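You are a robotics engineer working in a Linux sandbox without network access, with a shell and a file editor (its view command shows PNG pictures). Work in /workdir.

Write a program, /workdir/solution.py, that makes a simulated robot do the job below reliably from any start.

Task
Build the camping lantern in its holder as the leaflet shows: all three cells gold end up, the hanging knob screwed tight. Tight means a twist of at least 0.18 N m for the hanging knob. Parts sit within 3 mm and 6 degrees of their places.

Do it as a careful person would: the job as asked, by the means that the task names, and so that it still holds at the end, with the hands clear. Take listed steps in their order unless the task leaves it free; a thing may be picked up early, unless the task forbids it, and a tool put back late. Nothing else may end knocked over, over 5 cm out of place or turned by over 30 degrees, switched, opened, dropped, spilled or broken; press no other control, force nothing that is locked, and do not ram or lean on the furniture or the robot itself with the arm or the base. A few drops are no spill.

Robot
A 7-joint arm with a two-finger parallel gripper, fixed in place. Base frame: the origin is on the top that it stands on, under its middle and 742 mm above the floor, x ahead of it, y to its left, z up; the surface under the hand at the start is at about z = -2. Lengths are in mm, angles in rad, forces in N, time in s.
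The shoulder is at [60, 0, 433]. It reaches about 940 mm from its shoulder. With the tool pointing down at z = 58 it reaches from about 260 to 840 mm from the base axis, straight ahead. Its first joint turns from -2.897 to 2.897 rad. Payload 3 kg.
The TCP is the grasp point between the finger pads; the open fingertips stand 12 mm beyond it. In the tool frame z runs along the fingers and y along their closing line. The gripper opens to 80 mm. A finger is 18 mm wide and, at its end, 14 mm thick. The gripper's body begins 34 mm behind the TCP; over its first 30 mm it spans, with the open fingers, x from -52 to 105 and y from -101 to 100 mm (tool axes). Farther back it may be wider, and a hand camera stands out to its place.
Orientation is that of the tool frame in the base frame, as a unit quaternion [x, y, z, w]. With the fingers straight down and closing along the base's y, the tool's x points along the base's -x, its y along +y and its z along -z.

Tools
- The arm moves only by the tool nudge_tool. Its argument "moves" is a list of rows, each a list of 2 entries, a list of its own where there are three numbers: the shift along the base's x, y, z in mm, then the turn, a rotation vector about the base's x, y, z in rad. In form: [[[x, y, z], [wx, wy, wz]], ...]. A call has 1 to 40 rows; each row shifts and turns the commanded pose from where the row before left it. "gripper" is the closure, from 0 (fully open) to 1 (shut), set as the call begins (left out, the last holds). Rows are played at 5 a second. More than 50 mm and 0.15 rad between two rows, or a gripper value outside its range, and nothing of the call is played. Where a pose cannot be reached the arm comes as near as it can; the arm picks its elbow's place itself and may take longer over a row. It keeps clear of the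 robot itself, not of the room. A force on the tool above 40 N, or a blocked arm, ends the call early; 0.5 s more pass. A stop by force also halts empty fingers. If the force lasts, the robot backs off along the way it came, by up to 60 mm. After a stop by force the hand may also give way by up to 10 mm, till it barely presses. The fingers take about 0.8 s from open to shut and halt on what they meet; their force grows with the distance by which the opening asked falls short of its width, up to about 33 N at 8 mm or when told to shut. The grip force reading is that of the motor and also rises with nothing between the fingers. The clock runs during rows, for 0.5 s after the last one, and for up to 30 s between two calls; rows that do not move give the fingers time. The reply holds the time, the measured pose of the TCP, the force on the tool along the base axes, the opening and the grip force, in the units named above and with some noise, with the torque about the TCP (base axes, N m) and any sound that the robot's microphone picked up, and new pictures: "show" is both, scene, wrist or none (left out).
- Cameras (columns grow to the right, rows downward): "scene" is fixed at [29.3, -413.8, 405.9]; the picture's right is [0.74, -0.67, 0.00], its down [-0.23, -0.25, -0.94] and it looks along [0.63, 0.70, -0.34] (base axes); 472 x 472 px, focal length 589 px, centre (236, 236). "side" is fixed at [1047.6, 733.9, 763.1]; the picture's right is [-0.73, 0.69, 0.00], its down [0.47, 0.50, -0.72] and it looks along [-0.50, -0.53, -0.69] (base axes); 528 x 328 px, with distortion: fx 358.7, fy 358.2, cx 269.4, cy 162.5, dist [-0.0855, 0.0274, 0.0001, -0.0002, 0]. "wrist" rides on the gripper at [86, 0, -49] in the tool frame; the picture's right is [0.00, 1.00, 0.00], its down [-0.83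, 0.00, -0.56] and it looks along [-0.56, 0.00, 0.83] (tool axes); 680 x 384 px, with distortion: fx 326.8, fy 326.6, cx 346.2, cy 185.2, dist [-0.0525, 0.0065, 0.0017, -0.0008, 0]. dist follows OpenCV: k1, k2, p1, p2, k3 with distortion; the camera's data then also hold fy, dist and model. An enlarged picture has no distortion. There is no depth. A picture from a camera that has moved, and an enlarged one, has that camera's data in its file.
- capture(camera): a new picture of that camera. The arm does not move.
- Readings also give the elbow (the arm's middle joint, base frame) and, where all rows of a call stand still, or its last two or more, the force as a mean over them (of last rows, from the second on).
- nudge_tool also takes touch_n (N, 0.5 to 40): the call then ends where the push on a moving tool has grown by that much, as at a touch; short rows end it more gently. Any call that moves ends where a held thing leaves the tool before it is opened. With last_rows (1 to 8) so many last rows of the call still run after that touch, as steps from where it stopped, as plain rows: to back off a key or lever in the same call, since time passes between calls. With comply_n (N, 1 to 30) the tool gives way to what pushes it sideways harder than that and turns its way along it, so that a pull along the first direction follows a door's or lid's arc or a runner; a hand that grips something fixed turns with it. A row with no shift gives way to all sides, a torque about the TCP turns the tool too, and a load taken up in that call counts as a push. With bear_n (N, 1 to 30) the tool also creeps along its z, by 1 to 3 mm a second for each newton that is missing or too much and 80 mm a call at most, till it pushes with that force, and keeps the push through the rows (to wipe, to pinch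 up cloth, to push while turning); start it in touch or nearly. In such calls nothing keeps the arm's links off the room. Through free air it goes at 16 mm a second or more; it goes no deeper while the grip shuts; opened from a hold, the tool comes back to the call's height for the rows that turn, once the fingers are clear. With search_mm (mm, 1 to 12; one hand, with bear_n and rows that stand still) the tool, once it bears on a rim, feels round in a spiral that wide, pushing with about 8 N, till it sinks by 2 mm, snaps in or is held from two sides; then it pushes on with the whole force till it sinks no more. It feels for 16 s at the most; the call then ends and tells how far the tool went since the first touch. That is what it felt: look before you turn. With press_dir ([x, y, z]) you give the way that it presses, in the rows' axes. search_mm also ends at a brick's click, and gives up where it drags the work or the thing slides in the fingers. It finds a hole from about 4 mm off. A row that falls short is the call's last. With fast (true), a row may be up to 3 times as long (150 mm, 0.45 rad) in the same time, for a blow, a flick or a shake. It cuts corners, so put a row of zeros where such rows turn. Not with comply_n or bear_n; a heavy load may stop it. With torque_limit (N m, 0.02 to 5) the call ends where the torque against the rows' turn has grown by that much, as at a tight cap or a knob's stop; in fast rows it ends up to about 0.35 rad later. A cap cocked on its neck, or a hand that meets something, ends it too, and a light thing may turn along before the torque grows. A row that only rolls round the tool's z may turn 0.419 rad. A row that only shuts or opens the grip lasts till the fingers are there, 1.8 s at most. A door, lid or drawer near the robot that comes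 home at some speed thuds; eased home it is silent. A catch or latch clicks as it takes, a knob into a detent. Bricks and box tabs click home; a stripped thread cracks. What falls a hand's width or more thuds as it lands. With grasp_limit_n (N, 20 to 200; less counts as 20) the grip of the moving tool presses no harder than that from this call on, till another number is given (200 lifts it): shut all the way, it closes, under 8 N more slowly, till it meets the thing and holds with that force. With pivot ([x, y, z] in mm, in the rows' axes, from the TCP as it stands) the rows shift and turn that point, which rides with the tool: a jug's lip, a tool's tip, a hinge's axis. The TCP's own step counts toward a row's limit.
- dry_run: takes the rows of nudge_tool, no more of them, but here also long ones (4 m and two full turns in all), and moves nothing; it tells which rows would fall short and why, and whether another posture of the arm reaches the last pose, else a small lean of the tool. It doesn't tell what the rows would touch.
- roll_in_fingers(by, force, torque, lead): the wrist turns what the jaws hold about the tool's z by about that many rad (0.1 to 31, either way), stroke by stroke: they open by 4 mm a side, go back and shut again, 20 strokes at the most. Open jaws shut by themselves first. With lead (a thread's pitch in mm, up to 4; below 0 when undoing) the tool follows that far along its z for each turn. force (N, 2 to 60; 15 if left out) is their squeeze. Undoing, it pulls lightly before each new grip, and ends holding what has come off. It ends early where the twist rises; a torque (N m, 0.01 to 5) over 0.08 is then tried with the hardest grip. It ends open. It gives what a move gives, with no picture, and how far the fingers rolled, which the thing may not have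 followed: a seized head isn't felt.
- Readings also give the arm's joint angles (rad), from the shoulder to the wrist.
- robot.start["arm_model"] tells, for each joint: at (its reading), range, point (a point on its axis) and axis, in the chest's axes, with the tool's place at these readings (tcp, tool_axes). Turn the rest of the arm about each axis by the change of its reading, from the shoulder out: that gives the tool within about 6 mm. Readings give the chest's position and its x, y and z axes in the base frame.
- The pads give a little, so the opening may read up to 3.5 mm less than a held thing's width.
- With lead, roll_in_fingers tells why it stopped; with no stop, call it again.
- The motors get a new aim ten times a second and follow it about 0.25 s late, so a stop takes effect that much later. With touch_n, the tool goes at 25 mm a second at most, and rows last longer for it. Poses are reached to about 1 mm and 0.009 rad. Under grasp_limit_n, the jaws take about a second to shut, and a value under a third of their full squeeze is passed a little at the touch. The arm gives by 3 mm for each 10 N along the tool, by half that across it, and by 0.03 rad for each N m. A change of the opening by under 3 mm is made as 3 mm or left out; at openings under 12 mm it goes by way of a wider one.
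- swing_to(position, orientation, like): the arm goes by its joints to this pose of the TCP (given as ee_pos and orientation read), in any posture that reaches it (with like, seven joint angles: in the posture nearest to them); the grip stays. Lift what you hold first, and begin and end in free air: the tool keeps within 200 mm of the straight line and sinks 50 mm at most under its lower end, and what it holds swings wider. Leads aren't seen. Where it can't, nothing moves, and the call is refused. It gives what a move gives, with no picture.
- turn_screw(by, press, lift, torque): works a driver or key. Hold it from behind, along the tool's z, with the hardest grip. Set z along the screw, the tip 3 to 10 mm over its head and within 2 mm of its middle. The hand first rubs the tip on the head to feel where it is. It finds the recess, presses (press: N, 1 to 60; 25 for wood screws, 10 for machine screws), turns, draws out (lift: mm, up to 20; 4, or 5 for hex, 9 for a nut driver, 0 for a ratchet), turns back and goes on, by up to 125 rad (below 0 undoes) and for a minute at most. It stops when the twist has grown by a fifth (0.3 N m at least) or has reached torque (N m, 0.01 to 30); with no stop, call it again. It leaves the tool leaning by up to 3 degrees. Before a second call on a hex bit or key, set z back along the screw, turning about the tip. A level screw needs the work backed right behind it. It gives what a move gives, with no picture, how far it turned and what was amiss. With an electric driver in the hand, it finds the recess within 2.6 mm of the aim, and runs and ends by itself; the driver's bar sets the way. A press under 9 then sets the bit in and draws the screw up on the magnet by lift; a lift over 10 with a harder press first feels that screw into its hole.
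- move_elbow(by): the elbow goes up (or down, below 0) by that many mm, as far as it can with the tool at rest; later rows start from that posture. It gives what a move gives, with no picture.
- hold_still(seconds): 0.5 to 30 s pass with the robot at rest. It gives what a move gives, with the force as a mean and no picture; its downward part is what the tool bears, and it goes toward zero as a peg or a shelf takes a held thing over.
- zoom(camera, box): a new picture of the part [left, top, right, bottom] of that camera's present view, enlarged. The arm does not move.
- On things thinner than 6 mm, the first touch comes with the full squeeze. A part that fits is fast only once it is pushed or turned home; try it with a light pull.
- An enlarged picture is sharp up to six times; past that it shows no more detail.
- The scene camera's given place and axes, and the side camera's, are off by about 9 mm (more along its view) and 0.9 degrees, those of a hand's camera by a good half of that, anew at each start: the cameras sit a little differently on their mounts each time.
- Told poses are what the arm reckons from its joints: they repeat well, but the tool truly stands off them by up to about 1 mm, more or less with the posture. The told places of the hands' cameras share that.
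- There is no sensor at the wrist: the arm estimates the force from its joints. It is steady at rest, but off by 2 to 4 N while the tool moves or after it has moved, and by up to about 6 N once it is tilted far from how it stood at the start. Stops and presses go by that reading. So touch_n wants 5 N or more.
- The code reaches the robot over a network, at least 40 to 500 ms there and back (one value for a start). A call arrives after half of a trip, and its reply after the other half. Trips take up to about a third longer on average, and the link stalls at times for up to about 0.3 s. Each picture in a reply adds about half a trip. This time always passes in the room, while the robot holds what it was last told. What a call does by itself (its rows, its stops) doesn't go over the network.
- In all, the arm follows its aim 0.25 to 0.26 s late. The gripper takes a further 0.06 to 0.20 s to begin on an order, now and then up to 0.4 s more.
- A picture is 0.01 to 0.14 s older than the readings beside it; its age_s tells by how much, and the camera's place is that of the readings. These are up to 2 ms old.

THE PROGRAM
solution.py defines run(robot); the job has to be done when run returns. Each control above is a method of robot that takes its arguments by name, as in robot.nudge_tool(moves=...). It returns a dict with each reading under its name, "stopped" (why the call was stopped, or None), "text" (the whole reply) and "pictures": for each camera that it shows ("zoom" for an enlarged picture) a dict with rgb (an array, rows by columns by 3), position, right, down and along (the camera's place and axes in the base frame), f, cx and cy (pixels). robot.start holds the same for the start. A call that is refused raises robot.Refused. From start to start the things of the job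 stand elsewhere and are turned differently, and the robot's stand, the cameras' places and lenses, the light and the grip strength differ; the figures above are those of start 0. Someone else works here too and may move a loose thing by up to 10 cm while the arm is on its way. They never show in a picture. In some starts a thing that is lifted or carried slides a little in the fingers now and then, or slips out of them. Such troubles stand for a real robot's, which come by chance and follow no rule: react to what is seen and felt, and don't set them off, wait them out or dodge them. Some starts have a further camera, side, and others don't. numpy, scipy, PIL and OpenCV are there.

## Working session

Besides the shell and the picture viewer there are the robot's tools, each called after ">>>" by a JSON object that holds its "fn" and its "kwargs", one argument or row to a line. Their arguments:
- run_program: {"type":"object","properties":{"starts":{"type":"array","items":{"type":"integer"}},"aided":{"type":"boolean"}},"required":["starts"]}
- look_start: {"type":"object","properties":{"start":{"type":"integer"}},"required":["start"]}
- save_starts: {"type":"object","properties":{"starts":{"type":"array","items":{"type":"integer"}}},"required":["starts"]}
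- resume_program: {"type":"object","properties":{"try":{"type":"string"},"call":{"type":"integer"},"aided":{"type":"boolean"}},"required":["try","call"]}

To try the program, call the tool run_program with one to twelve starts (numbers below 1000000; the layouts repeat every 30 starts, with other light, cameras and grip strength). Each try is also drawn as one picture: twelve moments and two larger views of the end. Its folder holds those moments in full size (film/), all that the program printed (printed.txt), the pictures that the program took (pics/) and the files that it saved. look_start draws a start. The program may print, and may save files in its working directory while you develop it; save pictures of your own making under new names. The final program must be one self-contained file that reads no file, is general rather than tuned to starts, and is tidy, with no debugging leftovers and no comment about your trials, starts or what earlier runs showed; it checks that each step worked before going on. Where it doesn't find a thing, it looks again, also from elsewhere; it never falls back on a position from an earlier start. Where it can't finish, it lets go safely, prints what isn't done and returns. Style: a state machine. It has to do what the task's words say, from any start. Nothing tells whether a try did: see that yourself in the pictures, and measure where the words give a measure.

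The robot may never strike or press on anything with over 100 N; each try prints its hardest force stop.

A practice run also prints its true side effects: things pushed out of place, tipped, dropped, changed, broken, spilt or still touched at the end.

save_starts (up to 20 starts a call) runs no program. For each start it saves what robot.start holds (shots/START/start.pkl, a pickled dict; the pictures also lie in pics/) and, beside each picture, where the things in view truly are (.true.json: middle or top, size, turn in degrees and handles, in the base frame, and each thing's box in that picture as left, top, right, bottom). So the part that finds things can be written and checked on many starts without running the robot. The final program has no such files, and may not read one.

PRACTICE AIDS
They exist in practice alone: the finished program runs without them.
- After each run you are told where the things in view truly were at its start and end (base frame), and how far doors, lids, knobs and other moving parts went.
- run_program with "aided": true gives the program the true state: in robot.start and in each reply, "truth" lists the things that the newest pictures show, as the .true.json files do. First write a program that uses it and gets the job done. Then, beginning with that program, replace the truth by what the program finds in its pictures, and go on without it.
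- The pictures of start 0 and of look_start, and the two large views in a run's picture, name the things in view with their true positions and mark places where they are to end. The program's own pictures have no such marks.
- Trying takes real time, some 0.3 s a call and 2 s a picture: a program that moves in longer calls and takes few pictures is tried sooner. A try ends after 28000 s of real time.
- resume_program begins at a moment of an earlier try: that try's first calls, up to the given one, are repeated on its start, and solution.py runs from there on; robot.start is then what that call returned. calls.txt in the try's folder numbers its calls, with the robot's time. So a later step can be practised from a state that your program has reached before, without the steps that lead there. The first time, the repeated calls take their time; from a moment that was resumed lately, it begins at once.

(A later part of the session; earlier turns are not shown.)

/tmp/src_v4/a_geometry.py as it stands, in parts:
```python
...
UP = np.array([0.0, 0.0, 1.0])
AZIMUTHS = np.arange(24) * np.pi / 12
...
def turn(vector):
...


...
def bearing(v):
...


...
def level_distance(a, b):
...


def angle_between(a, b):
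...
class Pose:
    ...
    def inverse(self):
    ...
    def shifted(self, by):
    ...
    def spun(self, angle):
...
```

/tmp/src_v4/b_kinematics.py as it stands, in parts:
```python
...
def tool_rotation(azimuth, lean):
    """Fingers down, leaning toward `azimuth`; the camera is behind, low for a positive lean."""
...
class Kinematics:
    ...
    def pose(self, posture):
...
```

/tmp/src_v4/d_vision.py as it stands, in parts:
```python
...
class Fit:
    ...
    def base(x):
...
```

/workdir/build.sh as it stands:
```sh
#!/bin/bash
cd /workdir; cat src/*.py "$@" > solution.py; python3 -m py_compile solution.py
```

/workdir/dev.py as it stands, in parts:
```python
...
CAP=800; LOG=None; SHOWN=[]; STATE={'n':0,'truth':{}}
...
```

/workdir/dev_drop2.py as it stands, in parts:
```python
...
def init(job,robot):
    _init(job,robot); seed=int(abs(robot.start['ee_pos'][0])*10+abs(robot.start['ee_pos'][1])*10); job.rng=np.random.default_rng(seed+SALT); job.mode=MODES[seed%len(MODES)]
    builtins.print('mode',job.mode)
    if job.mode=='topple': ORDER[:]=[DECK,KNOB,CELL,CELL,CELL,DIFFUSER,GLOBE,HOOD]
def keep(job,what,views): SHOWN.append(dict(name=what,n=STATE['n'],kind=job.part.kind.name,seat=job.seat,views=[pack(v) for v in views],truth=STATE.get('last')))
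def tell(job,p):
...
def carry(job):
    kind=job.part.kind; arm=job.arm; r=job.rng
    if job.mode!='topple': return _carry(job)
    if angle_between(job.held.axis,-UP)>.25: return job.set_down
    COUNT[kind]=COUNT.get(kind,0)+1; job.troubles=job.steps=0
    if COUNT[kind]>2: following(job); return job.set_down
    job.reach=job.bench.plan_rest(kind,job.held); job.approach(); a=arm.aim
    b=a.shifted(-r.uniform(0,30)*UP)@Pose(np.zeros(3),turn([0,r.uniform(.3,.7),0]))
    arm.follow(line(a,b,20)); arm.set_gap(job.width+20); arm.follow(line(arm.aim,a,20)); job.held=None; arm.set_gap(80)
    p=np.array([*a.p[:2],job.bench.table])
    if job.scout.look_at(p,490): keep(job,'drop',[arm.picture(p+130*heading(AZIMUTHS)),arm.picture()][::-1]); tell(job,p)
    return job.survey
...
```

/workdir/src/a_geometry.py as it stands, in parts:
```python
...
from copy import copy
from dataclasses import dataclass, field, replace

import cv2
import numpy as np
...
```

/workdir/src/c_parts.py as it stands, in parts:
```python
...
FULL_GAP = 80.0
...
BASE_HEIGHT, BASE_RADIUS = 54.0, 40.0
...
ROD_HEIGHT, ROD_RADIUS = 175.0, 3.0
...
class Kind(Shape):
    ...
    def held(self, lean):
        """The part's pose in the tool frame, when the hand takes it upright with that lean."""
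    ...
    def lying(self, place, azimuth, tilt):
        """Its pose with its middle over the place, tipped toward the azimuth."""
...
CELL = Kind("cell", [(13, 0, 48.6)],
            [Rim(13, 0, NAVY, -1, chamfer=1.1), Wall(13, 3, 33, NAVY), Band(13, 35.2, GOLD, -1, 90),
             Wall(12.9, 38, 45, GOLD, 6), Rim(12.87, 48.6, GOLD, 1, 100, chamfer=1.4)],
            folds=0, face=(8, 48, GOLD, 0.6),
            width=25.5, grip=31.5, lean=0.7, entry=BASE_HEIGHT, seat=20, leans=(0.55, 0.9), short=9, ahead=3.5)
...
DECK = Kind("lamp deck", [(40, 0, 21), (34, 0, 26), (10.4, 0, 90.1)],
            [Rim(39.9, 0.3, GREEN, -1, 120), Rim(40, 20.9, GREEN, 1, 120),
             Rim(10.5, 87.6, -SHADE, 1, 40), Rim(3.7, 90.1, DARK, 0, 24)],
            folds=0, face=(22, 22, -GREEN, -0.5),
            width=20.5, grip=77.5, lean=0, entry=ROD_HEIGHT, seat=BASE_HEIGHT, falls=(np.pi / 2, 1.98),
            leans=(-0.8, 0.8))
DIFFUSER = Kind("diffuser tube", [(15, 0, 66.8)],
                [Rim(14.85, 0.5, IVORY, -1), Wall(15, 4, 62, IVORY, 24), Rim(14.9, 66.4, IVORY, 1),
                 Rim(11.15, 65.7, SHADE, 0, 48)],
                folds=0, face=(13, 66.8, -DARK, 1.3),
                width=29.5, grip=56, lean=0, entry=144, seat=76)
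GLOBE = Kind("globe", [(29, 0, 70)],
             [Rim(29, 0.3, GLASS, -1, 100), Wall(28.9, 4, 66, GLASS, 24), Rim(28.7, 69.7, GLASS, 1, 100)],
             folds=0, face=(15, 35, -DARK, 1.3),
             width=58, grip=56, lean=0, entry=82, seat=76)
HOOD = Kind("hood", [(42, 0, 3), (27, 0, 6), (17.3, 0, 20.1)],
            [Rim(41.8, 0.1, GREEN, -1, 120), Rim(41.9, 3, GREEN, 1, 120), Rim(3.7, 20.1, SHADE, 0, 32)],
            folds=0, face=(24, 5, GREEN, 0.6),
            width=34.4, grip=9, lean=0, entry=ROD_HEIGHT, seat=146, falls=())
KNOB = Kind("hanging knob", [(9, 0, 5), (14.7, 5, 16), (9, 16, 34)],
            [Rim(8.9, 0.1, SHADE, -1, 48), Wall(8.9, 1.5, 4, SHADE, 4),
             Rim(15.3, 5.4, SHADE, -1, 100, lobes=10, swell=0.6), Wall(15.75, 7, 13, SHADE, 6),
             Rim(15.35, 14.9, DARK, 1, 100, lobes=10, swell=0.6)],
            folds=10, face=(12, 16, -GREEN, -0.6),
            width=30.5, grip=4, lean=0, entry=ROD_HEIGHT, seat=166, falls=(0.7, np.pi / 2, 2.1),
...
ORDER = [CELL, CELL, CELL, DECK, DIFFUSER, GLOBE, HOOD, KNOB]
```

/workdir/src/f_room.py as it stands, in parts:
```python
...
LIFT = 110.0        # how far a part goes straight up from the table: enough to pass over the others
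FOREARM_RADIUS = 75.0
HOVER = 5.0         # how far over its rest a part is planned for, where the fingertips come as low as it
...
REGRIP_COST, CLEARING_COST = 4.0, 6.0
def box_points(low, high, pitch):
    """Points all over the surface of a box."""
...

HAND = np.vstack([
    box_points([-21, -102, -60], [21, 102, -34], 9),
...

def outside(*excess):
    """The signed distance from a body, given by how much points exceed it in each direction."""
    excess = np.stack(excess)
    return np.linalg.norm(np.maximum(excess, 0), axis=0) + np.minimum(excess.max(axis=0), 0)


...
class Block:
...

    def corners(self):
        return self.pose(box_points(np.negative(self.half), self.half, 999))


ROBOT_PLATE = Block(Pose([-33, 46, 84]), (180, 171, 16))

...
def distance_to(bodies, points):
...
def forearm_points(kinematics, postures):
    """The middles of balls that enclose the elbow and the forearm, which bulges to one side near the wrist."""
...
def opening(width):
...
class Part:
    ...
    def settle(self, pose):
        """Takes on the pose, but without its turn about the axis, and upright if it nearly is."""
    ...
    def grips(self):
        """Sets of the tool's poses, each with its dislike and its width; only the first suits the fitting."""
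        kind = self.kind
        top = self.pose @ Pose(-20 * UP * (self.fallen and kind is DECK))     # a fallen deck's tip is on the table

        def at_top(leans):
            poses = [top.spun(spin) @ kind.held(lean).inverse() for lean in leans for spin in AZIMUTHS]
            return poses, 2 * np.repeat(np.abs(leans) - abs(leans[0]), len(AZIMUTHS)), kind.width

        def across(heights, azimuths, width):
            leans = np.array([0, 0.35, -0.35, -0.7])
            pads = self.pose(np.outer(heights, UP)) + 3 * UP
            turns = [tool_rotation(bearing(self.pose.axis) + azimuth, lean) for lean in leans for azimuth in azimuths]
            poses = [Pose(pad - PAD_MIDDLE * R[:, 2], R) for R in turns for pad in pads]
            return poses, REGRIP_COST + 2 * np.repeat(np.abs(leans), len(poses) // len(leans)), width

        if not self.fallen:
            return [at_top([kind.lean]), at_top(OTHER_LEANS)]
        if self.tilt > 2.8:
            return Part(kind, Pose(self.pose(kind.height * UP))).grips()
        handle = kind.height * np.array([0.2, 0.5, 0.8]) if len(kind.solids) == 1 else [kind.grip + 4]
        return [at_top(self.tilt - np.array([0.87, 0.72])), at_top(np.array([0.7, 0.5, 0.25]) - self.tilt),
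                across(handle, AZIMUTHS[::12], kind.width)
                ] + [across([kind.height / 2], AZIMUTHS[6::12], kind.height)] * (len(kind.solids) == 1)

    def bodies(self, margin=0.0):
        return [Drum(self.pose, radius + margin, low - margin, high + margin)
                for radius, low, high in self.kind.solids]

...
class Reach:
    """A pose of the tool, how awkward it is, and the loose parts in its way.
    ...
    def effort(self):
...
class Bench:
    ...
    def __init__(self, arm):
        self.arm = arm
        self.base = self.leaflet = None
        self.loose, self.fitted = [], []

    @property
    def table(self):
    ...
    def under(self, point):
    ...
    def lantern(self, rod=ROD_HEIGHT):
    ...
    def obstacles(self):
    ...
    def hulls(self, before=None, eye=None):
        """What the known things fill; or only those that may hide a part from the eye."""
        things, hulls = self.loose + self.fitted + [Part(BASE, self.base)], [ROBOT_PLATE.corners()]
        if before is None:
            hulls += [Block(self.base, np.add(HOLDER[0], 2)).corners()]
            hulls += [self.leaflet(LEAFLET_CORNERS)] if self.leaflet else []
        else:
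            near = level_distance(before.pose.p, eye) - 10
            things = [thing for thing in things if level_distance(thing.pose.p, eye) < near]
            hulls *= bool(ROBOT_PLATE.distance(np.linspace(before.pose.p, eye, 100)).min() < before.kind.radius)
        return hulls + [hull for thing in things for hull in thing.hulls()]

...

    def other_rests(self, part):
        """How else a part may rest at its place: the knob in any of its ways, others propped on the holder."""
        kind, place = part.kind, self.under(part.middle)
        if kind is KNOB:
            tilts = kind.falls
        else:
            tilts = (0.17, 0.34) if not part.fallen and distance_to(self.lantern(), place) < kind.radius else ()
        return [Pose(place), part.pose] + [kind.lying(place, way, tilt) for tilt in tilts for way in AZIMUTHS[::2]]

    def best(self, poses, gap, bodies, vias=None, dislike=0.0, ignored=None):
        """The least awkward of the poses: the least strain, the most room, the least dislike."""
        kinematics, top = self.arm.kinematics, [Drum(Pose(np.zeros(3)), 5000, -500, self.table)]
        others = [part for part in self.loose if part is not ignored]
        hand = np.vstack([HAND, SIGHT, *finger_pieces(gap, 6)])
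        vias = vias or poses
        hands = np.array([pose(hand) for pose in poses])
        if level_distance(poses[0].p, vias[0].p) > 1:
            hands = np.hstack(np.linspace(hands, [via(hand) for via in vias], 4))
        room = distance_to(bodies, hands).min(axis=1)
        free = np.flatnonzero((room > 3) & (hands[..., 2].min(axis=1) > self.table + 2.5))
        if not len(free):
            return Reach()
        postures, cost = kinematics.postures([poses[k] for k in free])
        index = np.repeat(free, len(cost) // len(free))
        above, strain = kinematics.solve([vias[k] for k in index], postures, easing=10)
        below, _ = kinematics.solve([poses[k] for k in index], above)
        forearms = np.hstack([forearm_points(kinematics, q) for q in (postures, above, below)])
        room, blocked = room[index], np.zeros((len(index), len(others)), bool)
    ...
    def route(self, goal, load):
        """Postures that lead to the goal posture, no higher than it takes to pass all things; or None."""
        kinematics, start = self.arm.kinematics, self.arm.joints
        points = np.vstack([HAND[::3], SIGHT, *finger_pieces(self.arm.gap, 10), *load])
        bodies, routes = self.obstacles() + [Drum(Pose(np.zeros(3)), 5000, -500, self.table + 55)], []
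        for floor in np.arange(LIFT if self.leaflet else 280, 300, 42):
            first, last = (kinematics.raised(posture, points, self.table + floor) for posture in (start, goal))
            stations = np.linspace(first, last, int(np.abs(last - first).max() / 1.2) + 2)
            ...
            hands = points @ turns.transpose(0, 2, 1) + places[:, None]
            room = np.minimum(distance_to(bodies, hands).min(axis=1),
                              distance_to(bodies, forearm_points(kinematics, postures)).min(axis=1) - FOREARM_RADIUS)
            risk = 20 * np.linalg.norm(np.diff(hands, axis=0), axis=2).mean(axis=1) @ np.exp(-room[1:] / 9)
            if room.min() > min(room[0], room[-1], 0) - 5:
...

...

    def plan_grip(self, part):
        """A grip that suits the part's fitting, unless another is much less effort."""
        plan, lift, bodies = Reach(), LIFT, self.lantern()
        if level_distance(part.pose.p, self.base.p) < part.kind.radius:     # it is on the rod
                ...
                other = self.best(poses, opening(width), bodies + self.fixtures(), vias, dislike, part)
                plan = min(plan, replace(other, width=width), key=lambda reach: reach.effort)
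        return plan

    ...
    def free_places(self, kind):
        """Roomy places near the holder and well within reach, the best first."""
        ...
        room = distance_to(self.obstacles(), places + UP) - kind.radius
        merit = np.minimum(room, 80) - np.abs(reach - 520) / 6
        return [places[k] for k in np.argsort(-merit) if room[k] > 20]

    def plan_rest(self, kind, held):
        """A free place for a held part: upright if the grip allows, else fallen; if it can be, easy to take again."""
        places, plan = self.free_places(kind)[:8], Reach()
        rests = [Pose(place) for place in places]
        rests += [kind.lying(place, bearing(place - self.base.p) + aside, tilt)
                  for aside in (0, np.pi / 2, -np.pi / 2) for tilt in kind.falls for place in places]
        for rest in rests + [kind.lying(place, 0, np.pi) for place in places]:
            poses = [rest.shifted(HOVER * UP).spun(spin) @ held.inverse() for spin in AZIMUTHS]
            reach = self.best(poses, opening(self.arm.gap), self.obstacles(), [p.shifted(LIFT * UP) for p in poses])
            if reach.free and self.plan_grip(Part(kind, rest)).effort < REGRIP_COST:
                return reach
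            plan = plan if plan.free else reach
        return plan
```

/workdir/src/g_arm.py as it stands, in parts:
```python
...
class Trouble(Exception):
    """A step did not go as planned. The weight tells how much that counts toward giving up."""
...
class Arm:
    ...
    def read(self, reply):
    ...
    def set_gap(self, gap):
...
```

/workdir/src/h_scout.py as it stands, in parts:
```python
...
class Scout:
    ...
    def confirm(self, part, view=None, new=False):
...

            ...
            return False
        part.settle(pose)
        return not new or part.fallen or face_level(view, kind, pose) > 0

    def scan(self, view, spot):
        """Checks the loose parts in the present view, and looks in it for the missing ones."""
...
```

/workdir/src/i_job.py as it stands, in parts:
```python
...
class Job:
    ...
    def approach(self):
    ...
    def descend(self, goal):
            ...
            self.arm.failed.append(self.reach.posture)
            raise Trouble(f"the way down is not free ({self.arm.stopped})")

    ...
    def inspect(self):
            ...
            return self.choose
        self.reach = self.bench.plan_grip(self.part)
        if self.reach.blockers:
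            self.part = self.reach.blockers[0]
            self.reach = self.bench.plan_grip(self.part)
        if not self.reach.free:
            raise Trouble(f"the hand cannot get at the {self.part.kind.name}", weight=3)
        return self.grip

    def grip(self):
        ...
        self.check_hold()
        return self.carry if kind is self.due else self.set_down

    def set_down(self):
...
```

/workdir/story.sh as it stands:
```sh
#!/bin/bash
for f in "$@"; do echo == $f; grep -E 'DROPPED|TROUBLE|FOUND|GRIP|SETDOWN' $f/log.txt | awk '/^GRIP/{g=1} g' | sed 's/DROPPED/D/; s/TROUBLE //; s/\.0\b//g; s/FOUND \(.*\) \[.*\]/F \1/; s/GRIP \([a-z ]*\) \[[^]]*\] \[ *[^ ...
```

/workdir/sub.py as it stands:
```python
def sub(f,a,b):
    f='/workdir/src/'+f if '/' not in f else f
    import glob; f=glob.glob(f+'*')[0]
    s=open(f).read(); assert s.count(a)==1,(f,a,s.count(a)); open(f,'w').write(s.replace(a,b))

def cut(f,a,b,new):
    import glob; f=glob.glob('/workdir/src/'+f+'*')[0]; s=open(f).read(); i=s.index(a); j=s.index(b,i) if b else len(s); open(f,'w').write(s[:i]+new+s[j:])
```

```bash
cd /workdir && cat > e2.py <<'E'
from sub import *
cut('f_','HAND = np.vstack([','def outside(','')
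sub('f_','''    def corners(self):
        return self.pose(box_points(np.negative(self.half), self.half, 999))


''','''    def points(self, pitch=999):
        return self.pose(box_points(np.negative(self.half), self.half, pitch))


# The hand with its camera, in the tool frame: as blocks, and as points on them.
HAND_BLOCKS = [Block(Pose([0, 0, -47]), (21, 102, 13)), Block(Pose([0, 0, -92.5]), (31, 104, 32.5)),
               Block(Pose([0, 0, -147.5]), (45, 100, 22.5)), Block(Pose([0, 0, -192.5]), (42, 42, 92.5)),
               Block(Pose([-38.5, 0, -65.5]), (13.5, 19, 20.5)),
               Block(Pose([97, 0, -68], turn([0, -0.6, 0])), (14, 17, 14)),
               Block(Pose([58, 0, -91], turn([0, -0.4, 0])), (33, 6, 6))]
HAND = np.vstack([block.points(pitch) for block, pitch in zip(HAND_BLOCKS, (9, 16, 30, 30, 6, 7, 9))])
SIGHT = np.linspace([35, 0, -20], [80, 0, -45], 8)      # between the fingers and the camera
''')
sub('f_','[ROBOT_PLATE.corners()]','[ROBOT_PLATE.points()]')
sub('f_','2)).corners()]','2)).points()]')
sub('f_','''    def best(self, poses''','''    def rod_room(self, places, turns):
        """How far the hand keeps from the rod in these poses; the rod is thin enough to pass between its points."""
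        if self.base is None:
            return np.inf
        rod = self.base(np.outer(np.linspace(BASE_HEIGHT, ROD_HEIGHT - 11, 12), UP))
        return distance_to(HAND_BLOCKS, (rod - np.array(places)[:, None]) @ turns).min(axis=1) - ROD_RADIUS

    def best(self, poses''')
sub('f_','''        room = distance_to(bodies, hands).min(axis=1)
''','''        room = np.minimum(distance_to(bodies, hands).min(axis=1),
                          self.rod_room([pose.p for pose in poses], [pose.R for pose in poses]))
''')
sub('f_','''            room = np.minimum(distance_to(bodies, hands).min(axis=1),
                              distance_to(bodies, forearm_points(kinematics, postures)).min(axis=1) - FOREARM_RADIUS)
''','''            links = distance_to(bodies, forearm_points(kinematics, postures)).min(axis=1) - FOREARM_RADIUS
            room = np.minimum(distance_to(bodies, hands).min(axis=1), np.minimum(links, self.rod_room(places, turns)))
''')
cut('f_','    def plan_rest(',None,'''    def plan_rest(self, kind, held):
        """A free place for a held part, where it rests as upright as the grip allows and is easy to take again."""
        places, plan = self.free_places(kind)[:8], Reach()
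        for tilt in (0, *kind.falls, np.pi):
            asides = (np.pi / 2, -np.pi / 2, 0) if tilt in kind.falls else [0]
            for aside, place in product(asides, places):
                rest = kind.lying(place, bearing(place - self.base.p) + aside, tilt)
                poses = [rest.shifted(HOVER * UP).spun(spin) @ held.inverse() for spin in AZIMUTHS]
                vias = [pose.shifted(LIFT * UP) for pose in poses]
                reach = self.best(poses, opening(self.arm.gap), self.obstacles(), vias)
                if reach.free and reach.cost < plan.cost:
                    reach.cost += min(self.plan_grip(Part(kind, rest)).effort, 30)
                    plan = min(plan, reach, key=lambda reach: reach.cost)
                if plan.cost < 2 * REGRIP_COST:
                    break
            if plan.free:
                break
        return plan


''')
sub('a_','''field, replace
''','''field, replace
from itertools import product
''')
sub('f_','''            return poses, REGRIP_COST + 2 * np.repeat(np.abs(leans), len(poses) // len(leans)), width
''','''            return poses, np.array([3 * angle_between(-pose.axis, self.pose.axis) for pose in poses]), width
''')
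sub('i_','''            raise Trouble(f"the way down is not free ({self.arm.stopped})")''','''            raise Trouble(f"the way down is not free ({self.arm.stopped})", weight=3 if self.arm.leant else 1)''')
E
python3 e2.py; cat t_plan.py | head -30; time python3 t_plan.py 0 30 | cut -c1-150
```

```text
from lib import *
for s in range(int(sys.argv[1]),int(sys.argv[2])):
    B=fake_bench(s)
    if B is None: continue
    o=f'{s:2d} n{len(B.loose)} b{np.degrees(B.outward(B.base.p)):3.0f} '
    f=lambda r:('%4.1f'%r.cost+'*'*len(r.blockers) if r.cost<99 else '   -')
    for seat in B.free_seats(CELL):
        r=B.plan_fit(CELL,CELL.held(.7),seat)
        o+='[%4d'%np.degrees(wrap(bearing(B.base.p-seat)-B.outward(seat)))+f(r)+(' %4.1f'%r.posture[6] if r.cost<99 else '')
        B.fitted=[Part(CELL,Pose(w)) for w in B.free_seats(CELL) if np.linalg.norm(w-seat)>1]
        o+='|'+f(B.plan_fit(CELL,CELL.held(.7),seat))+']'; B.fitted=[]
    for p in sorted(B.loose,key=lambda p:ORDER.index(p.kind)):
        if p.kind is not CELL: B.loose=[x for x in B.loose if ORDER.index(x.kind)>=ORDER.index(p.kind)]
        r=B.plan_grip(p)
        if r.effort>4: o+=' '+p.kind.name[-4:]+f(r)
    print(o,flush=True)
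 0 n8 b 22 [  49 2.9 -2.5| 3.3][ 168 2.2 -2.7| 2.9][ -73 2.9  1.5| 3.0] deck 5.6
 1 n8 b 16 [  13 3.3 -2.7| 4.5][ 134 2.2 -2.9| 3.5*][-109 3.0 -3.5| 4.6]
 2 n8 b 84 [  -4 3.8 -2.7| 6.1][ 117 2.3 -2.6| 2.9][-125 2.9 -3.4| 3.6] deck 5.2
 3 n8 b 89 [-151 2.5 -3.2| 3.0][ -31 6.0  1.5| 8.9][  91 2.3 -2.6| 2.4*] deck 8.4 knob 5.4
 4 n8 b 23 [-175 2.2 -3.1| 2.3][ -57 3.0  1.6| 3.2][  66 2.4 -2.6| 2.6] hood 5.2
 5 n8 b-24 [  11 3.2 -2.7| 4.5][ 132 2.1 -2.8| 2.2][-111 3.1 -3.4| 4.3]
 6 n8 b 34 [-136 3.2 -3.2| 3.9][ -15 4.0 -3.5| 4.8*][ 107 2.2 -2.7| 3.5] hood 4.7
 7 n8 b 75 [ 176 2.5 -3.2| 3.3][ -66 5.1 -3.5|   -][  57 2.7 -2.5| 2.8*]
 8 n8 b 60 [   8 4.3 -2.8| 4.9][ 129 2.3 -2.7| 2.3][-113 3.3 -3.5| 3.8]
 9 n8 b 76 [  50 2.8 -2.5| 2.9][ 169 2.3 -2.8| 2.4][ -73 6.5 -3.5|   -] cell 4.8
10 n8 b 34 [-144 2.3 -3.2| 3.8][ -24 3.8 -3.5| 4.0][  99 3.0 -2.6| 3.7] cell 2.1*
12 n8 b 14 [-168 2.1 -3.0| 2.7][ -50 3.0  1.4| 3.4][  73 2.2 -2.5| 2.4] hood 5.7
13 n8 b 32 [-174 2.2 -3.0| 3.5][ -56 3.2  1.7| 3.6][  67 2.4 -2.6| 2.6] cell 4.3
15 n8 b 72 [-173 2.6 -2.9| 2.9][ -54 4.6 -3.5| 6.7][  68 2.7 -2.5| 2.6*] cell 4.3 knob 5.3
16 n8 b 16 [  14 3.9 -2.8| 4.6][ 135 2.2 -2.8| 2.8][-108 3.1  1.6| 3.5] deck 5.0
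17 n8 b 72 [  51 2.4 -2.4| 2.9][ 170 2.3 -2.7| 3.4][ -71 5.4 -0.6|   -] deck 5.1
18 n8 b 72 [  -1 3.7 -2.7| 5.4][ 120 2.3 -2.7| 2.3][-123 3.5 -3.3| 5.3]
19 n8 b 37 [ 175 2.2 -2.9| 2.3][ -66 4.2  1.9| 5.6][  57 2.7 -2.6| 4.4]
21 n8 b 20 [-173 2.3 -3.0| 2.8][ -55 3.1  1.6| 3.6][  68 2.4 -2.6| 2.7]
22 n8 b-77 [  16 3.1 -2.7| 4.0*][ 137 2.0 -2.8| 2.0][-106 3.3  1.6| 3.6] cell 7.4
23 n8 b 59 [  10 3.3 -2.8| 4.9][ 132 2.2 -2.8| 2.2][-112 3.8 -3.5| 5.1] deck 4.5
24 n8 b 71 [   6 3.3 -2.6| 5.0][ 127 2.3 -2.5| 3.6][-115 3.6 -3.5| 4.6*] cell 4.3
25 n8 b 16 [-163 2.3 -3.1| 2.4][ -45 3.2  1.5| 3.6*][  79 2.4 -2.7| 2.7]
26 n8 b 25 [-168 3.5 -3.5| 2.5*][ -50 3.0  1.2| 3.2][  73 2.4 -2.5| 2.6]
27 n8 b 21 [  11 3.2 -2.6| 6.5][ 133 2.4 -2.5| 2.2*][-110 3.2 -3.5| 4.2]
28 n8 b 41 [  39 2.6 -2.5| 3.1][ 158 2.2 -2.7| 2.3][ -84 3.0  1.6| 3.3]
29 n8 b 80 [-136 2.8 -3.3| 3.5*][ -15 4.6 -3.5| 5.4][ 107 2.3 -2.6| 2.4]
real	4m31.800s
user	4m7.899s
sys	0m1.800s
```

```bash
cd /workdir && python3 - <<'E'
s=open('dev_drop2.py').read()
a=s.index("    job.reach=job.bench.plan_rest(kind,job.held); job.approach(); a=arm.aim"); b=s.index("    p=np.array([*a.p[:2]")
s=s[:a]+'''    B=job.bench; a=B.plan_rest(kind,job.held).via; a=a.shifted(r.uniform(0,.5)*(B.base.p-a.p)*[1,1,0]); lean=r.uniform(-.7,.7)*(1 if kind is KNOB else .5)
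    job.reach=B.best([Pose(a.p+20*UP,tool_rotation(az,lean)) for az in AZIMUTHS],80,B.obstacles()); job.approach()
    arm.set_gap(job.width+20); job.held=None; arm.set_gap(80)
'''+s[b:]
s=s.replace("    if job.mode=='topple':\n        if job.troubles>5","    if job.mode=='topple':\n        if job.troubles>5")
open('dev_drop2.py','w').write(s)
E
cat > dev_x.py <<'E'

MODES=['topple']; SALT=2; CAP=700
_init2=Job.__init__
def init2(job,robot):
    _init2(job,robot); ORDER[:]=[KNOB,DECK,HOOD,CELL,CELL,CELL,DIFFUSER,GLOBE]; COUNT[KNOB]=-1
Job.__init__=init2
E
./build.sh dev.py dev_drop2.py dev_x.py
```

```text
(no output)
```

>>> {"fn": "run_program", "kwargs": {
  "starts": [41,51,35,54,30,58],
  "aided": true
}}

```text
start 41: the program ran to its end; ended at 1949 s after 700 calls; force stops 0; side effects: none; picture: runs/031_start41/film.png
truly, at the start (base frame, mm): large cell middle [578.0, 273.0, 20.0], turned 98.0 degrees; large cell middle [285.0, 193.0, 20.0], turned 10.0 degrees; large cell middle [246.0, 346.0, 20.0], turned 111.0 degrees; lamp deck middle [150.0, 397.0, 40.0], turned -90.0 degrees; diffuser tube middle [308.0, 310.0, 28.0], turned 94.0 degrees; lantern globe middle [575.0, 86.0, 30.0], turned -43.0 degrees; lantern hood middle [773.0, 319.0, 5.0], turned 159.0 degrees; hanging knob middle [490.0, 404.0, 12.0], turned 164.0 degrees; lantern base middle [447.0, 272.0, 88.0], turned 1.0 degrees
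truly, at the end (base frame, mm): large cell middle [578.0, 273.0, 20.0], turned 98.0 degrees; large cell middle [285.0, 193.0, 20.0], turned 10.0 degrees; large cell middle [246.0, 346.0, 20.0], turned 111.0 degrees; lamp deck middle [248.0, -14.0, 21.0], turned 76.0 degrees; diffuser tube middle [308.0, 310.0, 28.0], turned 94.0 degrees; lantern globe middle [575.0, 86.0, 30.0], turned -43.0 degrees; lantern hood middle [773.0, 319.0, 5.0], turned 159.0 degrees; hanging knob middle [108.0, 92.0, 7.0], turned -20.0 degrees; lantern leaflet middle [387.0, 591.0, 128.0], turned -9.0 degrees; lantern base middle [447.0, 272.0, 88.0], turned 1.0 degrees
mode topple
  ~~~~~~~~~~~~^^^^^^^^^^^^^^^^^^
  File "solution.py", line 1333, in confirm
    view = self.close_up(part) if close else view.behind(self.bench.hulls(part, view.pose.p))
           ~~~~~~~~~~~~~^^^^^^
  File "solution.py", line 1324, in close_up
    view = self.arm.picture(np.vstack(part.hulls(margin)))
  File "solution.py", line 1258, in picture
    reply = self.robot.zoom(camera="wrist", box=[int(v) for v in (*low, *high)])
  File "solution.py", line 1738, in call
    if STATE['n']>CAP: raise RuntimeError('dev cap')
                       ^^^^^^^^^^^^^^^^^^^^^^^^^^^^^
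RuntimeError: dev cap

start 51: the program ran to its end; ended at 916 s after 507 calls; force stops 0; side effects: none; picture: runs/031_start51/film.png
truly, at the start (base frame, mm): large cell middle [393.0, 148.0, 16.0], turned 68.0 degrees; large cell middle [215.0, 46.0, 16.0], turned 25.0 degrees; large cell middle [376.0, 287.0, 16.0], turned 176.0 degrees; lamp deck middle [251.0, 201.0, 36.0], turned 169.0 degrees; diffuser tube middle [622.0, 263.0, 24.0], turned -2.0 degrees; lantern globe middle [738.0, 265.0, 26.0], turned 96.0 degrees; lantern hood middle [691.0, 160.0, 1.0], turned -99.0 degrees; hanging knob middle [663.0, -53.0, 8.0], turned 23.0 degrees; lantern leaflet middle [490.0, 497.0, 123.0], turned 2.0 degrees; lantern base middle [514.0, 163.0, 84.0], turned -4.0 degrees
truly, at the end (base frame, mm): large cell middle [393.0, 148.0, 16.0], turned 68.0 degrees; large cell middle [215.0, 46.0, 16.0], turned 25.0 degrees; large cell middle [376.0, 287.0, 16.0], turned 176.0 degrees; lamp deck middle [613.0, -11.0, 36.0], turned -76.0 degrees; diffuser tube middle [622.0, 263.0, 24.0], turned -2.0 degrees; lantern globe middle [738.0, 265.0, 26.0], turned 96.0 degrees; lantern hood middle [706.0, 111.0, 1.0], turned -82.0 degrees; hanging knob middle [506.0, 20.0, 8.0], turned 1.0 degrees; lantern base middle [514.0, 163.0, 84.0], turned -4.0 degrees; lantern leaflet middle [490.0, 497.0, 123.0], turned 2.0 degrees
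mode topple

start 35: the program ran to its end; ended at 579 s after 369 calls; force stops 0; side effects: none; picture: runs/031_start35/film.png
truly, at the start (base frame, mm): large cell middle [610.0, -145.0, 22.0], turned -52.0 degrees; large cell middle [521.0, -361.0, 22.0], turned 85.0 degrees; large cell middle [640.0, -310.0, 22.0], turned -125.0 degrees; lamp deck middle [713.0, -430.0, 43.0], turned -102.0 degrees; diffuser tube middle [619.0, 24.0, 31.0], turned -147.0 degrees; lantern globe middle [421.0, 109.0, 32.0], turned 1.0 degrees; lantern hood middle [439.0, -306.0, 7.0], turned 136.0 degrees; hanging knob middle [419.0, -18.0, 14.0], turned 86.0 degrees; lantern leaflet middle [376.0, -478.0, 130.0], turned 134.0 degrees; lantern base middle [526.0, -209.0, 91.0], turned 137.0 degrees
truly, at the end (base frame, mm): large cell middle [610.0, -145.0, 22.0], turned -52.0 degrees; large cell middle [521.0, -361.0, 22.0], turned 85.0 degrees; large cell middle [640.0, -310.0, 22.0], turned -125.0 degrees; lamp deck middle [353.0, -110.0, 43.0], turned -156.0 degrees; diffuser tube middle [619.0, 24.0, 31.0], turned -147.0 degrees; lantern globe middle [421.0, 109.0, 32.0], turned 1.0 degrees; lantern hood middle [725.0, -209.0, 7.0], turned -136.0 degrees; hanging knob middle [472.0, -14.0, 14.0], turned 86.0 degrees; lantern base middle [526.0, -209.0, 91.0], turned 137.0 degrees; lantern leaflet middle [376.0, -478.0, 130.0], turned 134.0 degrees
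mode topple

start 54: the program ran to its end; ended at 1075 s after 656 calls; force stops 0; side effects: none; picture: runs/031_start54/film.png
truly, at the start (base frame, mm): large cell middle [152.0, 655.0, 15.0], turned -120.0 degrees; large cell middle [387.0, 733.0, 15.0], turned -170.0 degrees; large cell middle [330.0, 637.0, 15.0], turned -140.0 degrees; lamp deck middle [283.0, 751.0, 35.0], turned -33.0 degrees; diffuser tube middle [433.0, 611.0, 24.0], turned -77.0 degrees; lantern globe middle [189.0, 408.0, 25.0], turned 8.0 degrees; lantern hood middle [41.0, 600.0, 0.0], turned -149.0 degrees; hanging knob middle [55.0, 479.0, 7.0], turned -158.0 degrees; lantern leaflet middle [494.0, 328.0, 123.0], turned -129.0 degrees; lantern base middle [256.0, 563.0, 84.0], turned -133.0 degrees
truly, at the end (base frame, mm): large cell middle [152.0, 655.0, 15.0], turned -119.0 degrees; large cell middle [387.0, 733.0, 15.0], turned -170.0 degrees; large cell middle [330.0, 637.0, 15.0], turned -140.0 degrees; lamp deck middle [96.0, 362.0, 16.0], turned 20.0 degrees; diffuser tube middle [433.0, 611.0, 24.0], turned -77.0 degrees; lantern globe middle [255.0, 363.0, 25.0], turned 19.0 degrees; lantern hood middle [41.0, 600.0, 0.0], turned -149.0 degrees; hanging knob middle [154.0, 622.0, 4.0], turned -64.0 degrees; lantern base middle [256.0, 563.0, 84.0], turned -133.0 degrees; lantern leaflet middle [494.0, 328.0, 123.0], turned -129.0 degrees
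mode topple

start 30: the program ran to its end; ended at 1115 s after 600 calls; force stops 0; side effects: none; picture: runs/031_start30/film.png
truly, at the start (base frame, mm): large cell middle [377.0, 231.0, 16.0], turned -133.0 degrees; large cell middle [693.0, 408.0, 16.0], turned -146.0 degrees; large cell middle [786.0, 293.0, 16.0], turned 38.0 degrees; lamp deck middle [819.0, 400.0, 36.0], turned -56.0 degrees; diffuser tube middle [586.0, 15.0, 24.0], turned -30.0 degrees; lantern globe middle [710.0, 133.0, 26.0], turned 167.0 degrees; lantern hood middle [462.0, -50.0, 1.0], turned 159.0 degrees; hanging knob middle [325.0, 154.0, 8.0], turned -39.0 degrees; lantern base middle [602.0, 216.0, 84.0], turned -140.0 degrees; lantern leaflet middle [879.0, 22.0, 124.0], turned -147.0 degrees
truly, at the end (base frame, mm): large cell middle [462.0, 357.0, 16.0], turned -45.0 degrees; large cell middle [693.0, 408.0, 16.0], turned -146.0 degrees; large cell middle [786.0, 293.0, 16.0], turned 38.0 degrees; lamp deck middle [402.0, 216.0, 36.0], turned -150.0 degrees; diffuser tube middle [586.0, 15.0, 24.0], turned -30.0 degrees; lantern globe middle [710.0, 133.0, 26.0], turned 167.0 degrees; lantern hood middle [551.0, 410.0, 1.0], turned -140.0 degrees; hanging knob middle [481.0, 96.0, 8.0], turned 107.0 degrees; lantern base middle [602.0, 216.0, 84.0], turned -140.0 degrees
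mode topple

start 58: the program ran to its end; ended at 904 s after 462 calls; force stops 0; side effects: none; picture: runs/031_start58/film.png
truly, at the start (base frame, mm): large cell middle [565.0, 514.0, 16.0], turned 33.0 degrees; large cell middle [714.0, 298.0, 16.0], turned 111.0 degrees; large cell middle [657.0, 384.0, 16.0], turned -56.0 degrees; lamp deck middle [662.0, 481.0, 36.0], turned -109.0 degrees; diffuser tube middle [358.0, 423.0, 24.0], turned 61.0 degrees; lantern globe middle [310.0, 248.0, 26.0], turned 127.0 degrees; lantern hood middle [560.0, 215.0, 1.0], turned 117.0 degrees; hanging knob middle [274.0, 474.0, 8.0], turned 150.0 degrees; lantern base middle [518.0, 366.0, 84.0], turned -176.0 degrees; lantern leaflet middle [525.0, 29.0, 124.0], turned -176.0 degrees
truly, at the end (base frame, mm): large cell middle [565.0, 514.0, 16.0], turned 33.0 degrees; large cell middle [714.0, 298.0, 16.0], turned 111.0 degrees; large cell middle [657.0, 384.0, 16.0], turned -56.0 degrees; lamp deck middle [434.0, 219.0, 36.0], turned -52.0 degrees; diffuser tube middle [358.0, 423.0, 24.0], turned 61.0 degrees; lantern globe middle [305.0, 245.0, 26.0], turned 125.0 degrees; lantern hood middle [603.0, 220.0, 1.0], turned 135.0 degrees; hanging knob middle [418.0, 540.0, 8.0], turned -39.0 degrees; lantern base middle [518.0, 366.0, 84.0], turned -176.0 degrees; lantern leaflet middle [525.0, 29.0, 124.0], turned -176.0 degrees
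mode topple
```

```bash
cd /workdir && ./story.sh runs/031_* | sed 's/  */ /g; s/ |/|/g; s/ [0-9]* \[\[/ [/g; s/\]\]/]/g'
```

```text
== runs/031_start30
G knob 0.|D knob [-60, 14, 0]|F knob 0|G knob 0.|D knob [-100, -62, -3]|F knob 1.99|G cell 0.7|S|G knob 0.25|S|G knob 0.25|S|a swing ended early (held thing left tool; comma|F knob 2.21|G knob 0.|S|G knob 0.25|S|G knob 0.25|S|G knob -0.72|G knob 0.|D knob [-111, 29, 0]|F knob 0|G knob 0.|S|G deck -0.45|S|G deck 0.|D deck [-122, 93, -19]|F deck 1.98|G deck -0.87|S|G deck 0.|D deck [-53, 146, 0]|F deck 0|G deck 0.|S|G hood 0.|D hood [-2, -4, 0]|F hood 0|G hood 0.|D hood [-6, 7, 0]|F hood 0|G hood 0.|S
== runs/031_start35
G knob 0.|D knob [-211, -143, -0]|F knob 0|G knob 0.|D knob [-9, 6, -0]|F knob 0|G knob 0.|D knob [-1, 3, -0]|F knob 0|G knob 0.|S|G deck 0.|D deck [-90, 52, 1]|F deck 0|G deck 0.|D deck [-64, 78, 1]|F deck 0|G deck 0.|S|G hood 0.|D hood [5, -3, -0]|F hood 0|G hood 0.|D hood [19, -2, 8]|F hood 0.2|G hood -0.19|S
== runs/031_start41
G knob 0.|a swing ended early (held thing left tool; comma|no knob is to be seen|G deck 0.|D deck [-169, -170, -19]|F deck 1.98|hand cannot get at deck
== runs/031_start51
G knob 0.|D knob [-182, -72, -0]|F knob 0|G knob 0.|D knob [-36, -33, -0]|F knob 0.18|hand cannot get at knob|G deck 0.|D deck [161, -73, -19]|F deck 1.98|G deck 0.|S|F deck 1.98|G deck -0.87|S|G deck 0.|way up ended early ( 7: held thing left tool; co|F deck 1.98|G deck 0.|S|F deck 1.98|G deck -0.87|S|G deck 0.|D deck [-204, -85, -19]|F deck 1.98|G deck -0.87|S|G deck 0.|S|G hood 0.|D hood [-4, -5, -0]|F hood 0|G hood 0.|D hood [-2, 1, -0]|F hood 0|G hood -0.2|S
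== runs/031_start54
G knob 0.|D knob [3, 120, -4]|F knob 1.87|hand cannot get at knob|G deck 0.|D deck [-50, -137, -20]|F deck 1.98|G globe 0.|S|G globe 0.|S|G globe 0.|S|G globe 0.|S|G globe 0.|S|G globe 0.|S|G globe 0.|S|G globe 0.|S|G globe 0.|S|G globe 0.|S|G globe 0.|S|G globe 0.|S|G globe 0.|S|G globe 0.|S|G globe 0.|S|G globe 0.|S|G globe 0.|S|G globe 0.|S|G globe 0.|S|G globe 0.|S|G globe 0.|S|G globe 0.|S
== runs/031_start58
G knob 0.|D knob [73, 128, -3]|F knob 1.94|G knob -0.7|S|G knob 0.25|S|G knob 0.53|knob is no longer where it was|F knob 0.16|G knob -0.04|G knob 0.|D knob [-83, -187, 0]|F knob 0|G knob -0.45|S|G knob 0.|D knob [26, 111, 0]|F knob 0|G knob 0.|S|G deck 0.|D deck [-88, -48, 0]|F deck 0|G deck 0.|D deck [-30, 120, 0]|F deck 0|G deck 0.|S|G hood 0.|D hood [-3, -2, 0]|F hood 0|G hood 0.|D hood [3, 2, 0]|F hood 0|G hood 0.|S
```

```bash
cd /workdir; grep -E 'CHOOSE|TROUBLE|other rests|FOUND' runs/031_start54/log.txt | sed -n '9,16p' | cut -c1-120; grep -E 'other rests' runs/031_start5[18]/log.txt | cut -c1-90 | head -12; cat > e2.py <<'E'
from sub import *
sub('f_','''        self.loose, self.fitted = [], []
''','''        self.loose, self.fitted = [], []
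        self.cleared = []       # places where a part stood in the way
''')
sub('f_','''        merit = np.minimum(room, 80) - np.abs(reach - 520) / 6
''','''        merit = np.minimum(room, 80) - np.abs(reach - 520) / 6
        merit -= sum(100 * (level_distance(places, place) < 90) for place in self.cleared)
''')
sub('i_','''        return self.carry if kind is self.due else self.set_down
''','''        if kind is self.due:
            return self.carry
        self.bench.cleared.append(part.pose.p)
        return self.set_down
''')
cut('f_','    def other_rests(','    def rod_room(','''    def other_rests(self, part):
        """How else a part may rest at its place: the knob in any of its ways, others propped on the holder."""
        kind, place = part.kind, self.under(part.middle)
        tilts = kind.falls if kind is KNOB else (0.17, 0.34) if self.props(part) and not part.fallen else ()
        return [Pose(place), part.pose] + [kind.lying(place, way, tilt) for tilt in tilts for way in AZIMUTHS[::2]]

    def props(self, part):
        """Whether the part reaches over the holder."""
        return distance_to(self.lantern(), self.under(part.middle)) < part.kind.radius

''')
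sub('h_','''        part.settle(pose)
        return not new''','''        part.settle(pose)
        if not part.fallen and not self.bench.props(part):
            part.pose = Pose(self.bench.under(part.middle))
        return not new''')
sub('f_','''    def plan_grip(self, part):
        """A grip that suits the part's fitting, unless another is much less effort."""
''','''    def plan_grip(self, part, at_once=False):
        """A grip that suits the part's fitting, unless another is much less effort; `at_once`, only a free one."""
''')
sub('f_','''                plan = min(plan, replace(other, width=width), key=lambda reach: reach.effort)
''','''                if other.effort < plan.effort and (other.free or not at_once):
                    plan = replace(other, width=width)
''')
sub('i_','''        self.reach = self.bench.plan_grip(self.part)
        if self.reach.blockers:
            self.part = self.reach.blockers[0]
            self.reach = self.bench.plan_grip(self.part)
        if not self.reach.free:
            raise Trouble(f"the hand cannot get at the {self.part.kind.name}", weight=3)
        return self.grip
''','''        parts = [self.part] + self.bench.plan_grip(self.part).blockers
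        for part in parts[::-1] if self.part.kind is self.due else parts:
            self.reach = self.bench.plan_grip(part, at_once=True)
            if self.reach.free:
                self.part = part
                return self.grip
        raise Trouble(f"the hand cannot get at the {self.part.kind.name}", weight=3)
''')
E
python3 e2.py; : > dev_x.py; ./build.sh dev.py dev_x.py; cp -r src /tmp/src_v5
```

```text
CHOOSE hanging knob [(0.2, 0)] 0.63 0
  other rests 0.35 -> 0.88 tilt 1.87
FOUND hanging knob [148.68 608.04   6.7 ] 1.87
CHOOSE hanging knob [(inf, 0)] 0.64 0
TROUBLE the hand cannot get at the hanging knob
CHOOSE hanging knob [(inf, 0)] 0.66 0
TROUBLE the hand cannot get at the hanging knob
CHOOSE lamp deck [(0.4, 0)] 1.71 0
runs/031_start51/log.txt:  other rests 0.73 -> 1.00 tilt 0.18
runs/031_start51/log.txt:  other rests 0.47 -> 0.51 tilt 2.00
runs/031_start51/log.txt:  other rests 0.25 -> 0.32 tilt 1.51
runs/031_start58/log.txt:  other rests 0.49 -> 0.93 tilt 1.94
runs/031_start58/log.txt:  other rests 0.68 -> 0.93 tilt 2.00
runs/031_start58/log.txt:  other rests 0.52 -> 0.96 tilt 1.59
runs/031_start58/log.txt:  other rests 0.48 -> 0.59 tilt 1.32
runs/031_start58/log.txt:  other rests 0.84 -> 1.00 tilt 0.16
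runs/031_start58/log.txt:  other rests 0.76 -> 0.98 tilt 0.02
runs/031_start58/log.txt:  other rests 0.83 -> 0.83 tilt 0.01
```

```bash
cd /workdir && cat > e2.py <<'E'
from sub import *
cut('f_','        return [at_top(self.tilt - np.array','    def bodies(self, margin','''        ways = [at_top(self.tilt - np.array([0.87, 0.72])), at_top(np.array([0.7, 0.5, 0.25]) - self.tilt),
                across(handle, AZIMUTHS[::12], kind.width), across([kind.height / 2], AZIMUTHS[6::12], kind.height)]
        return [(poses, dislike, width) for poses, dislike, width in ways if width < FULL_GAP - 8]

''')
E
python3 e2.py; ./build.sh dev.py dev_x.py
```

```text
(no output)
```

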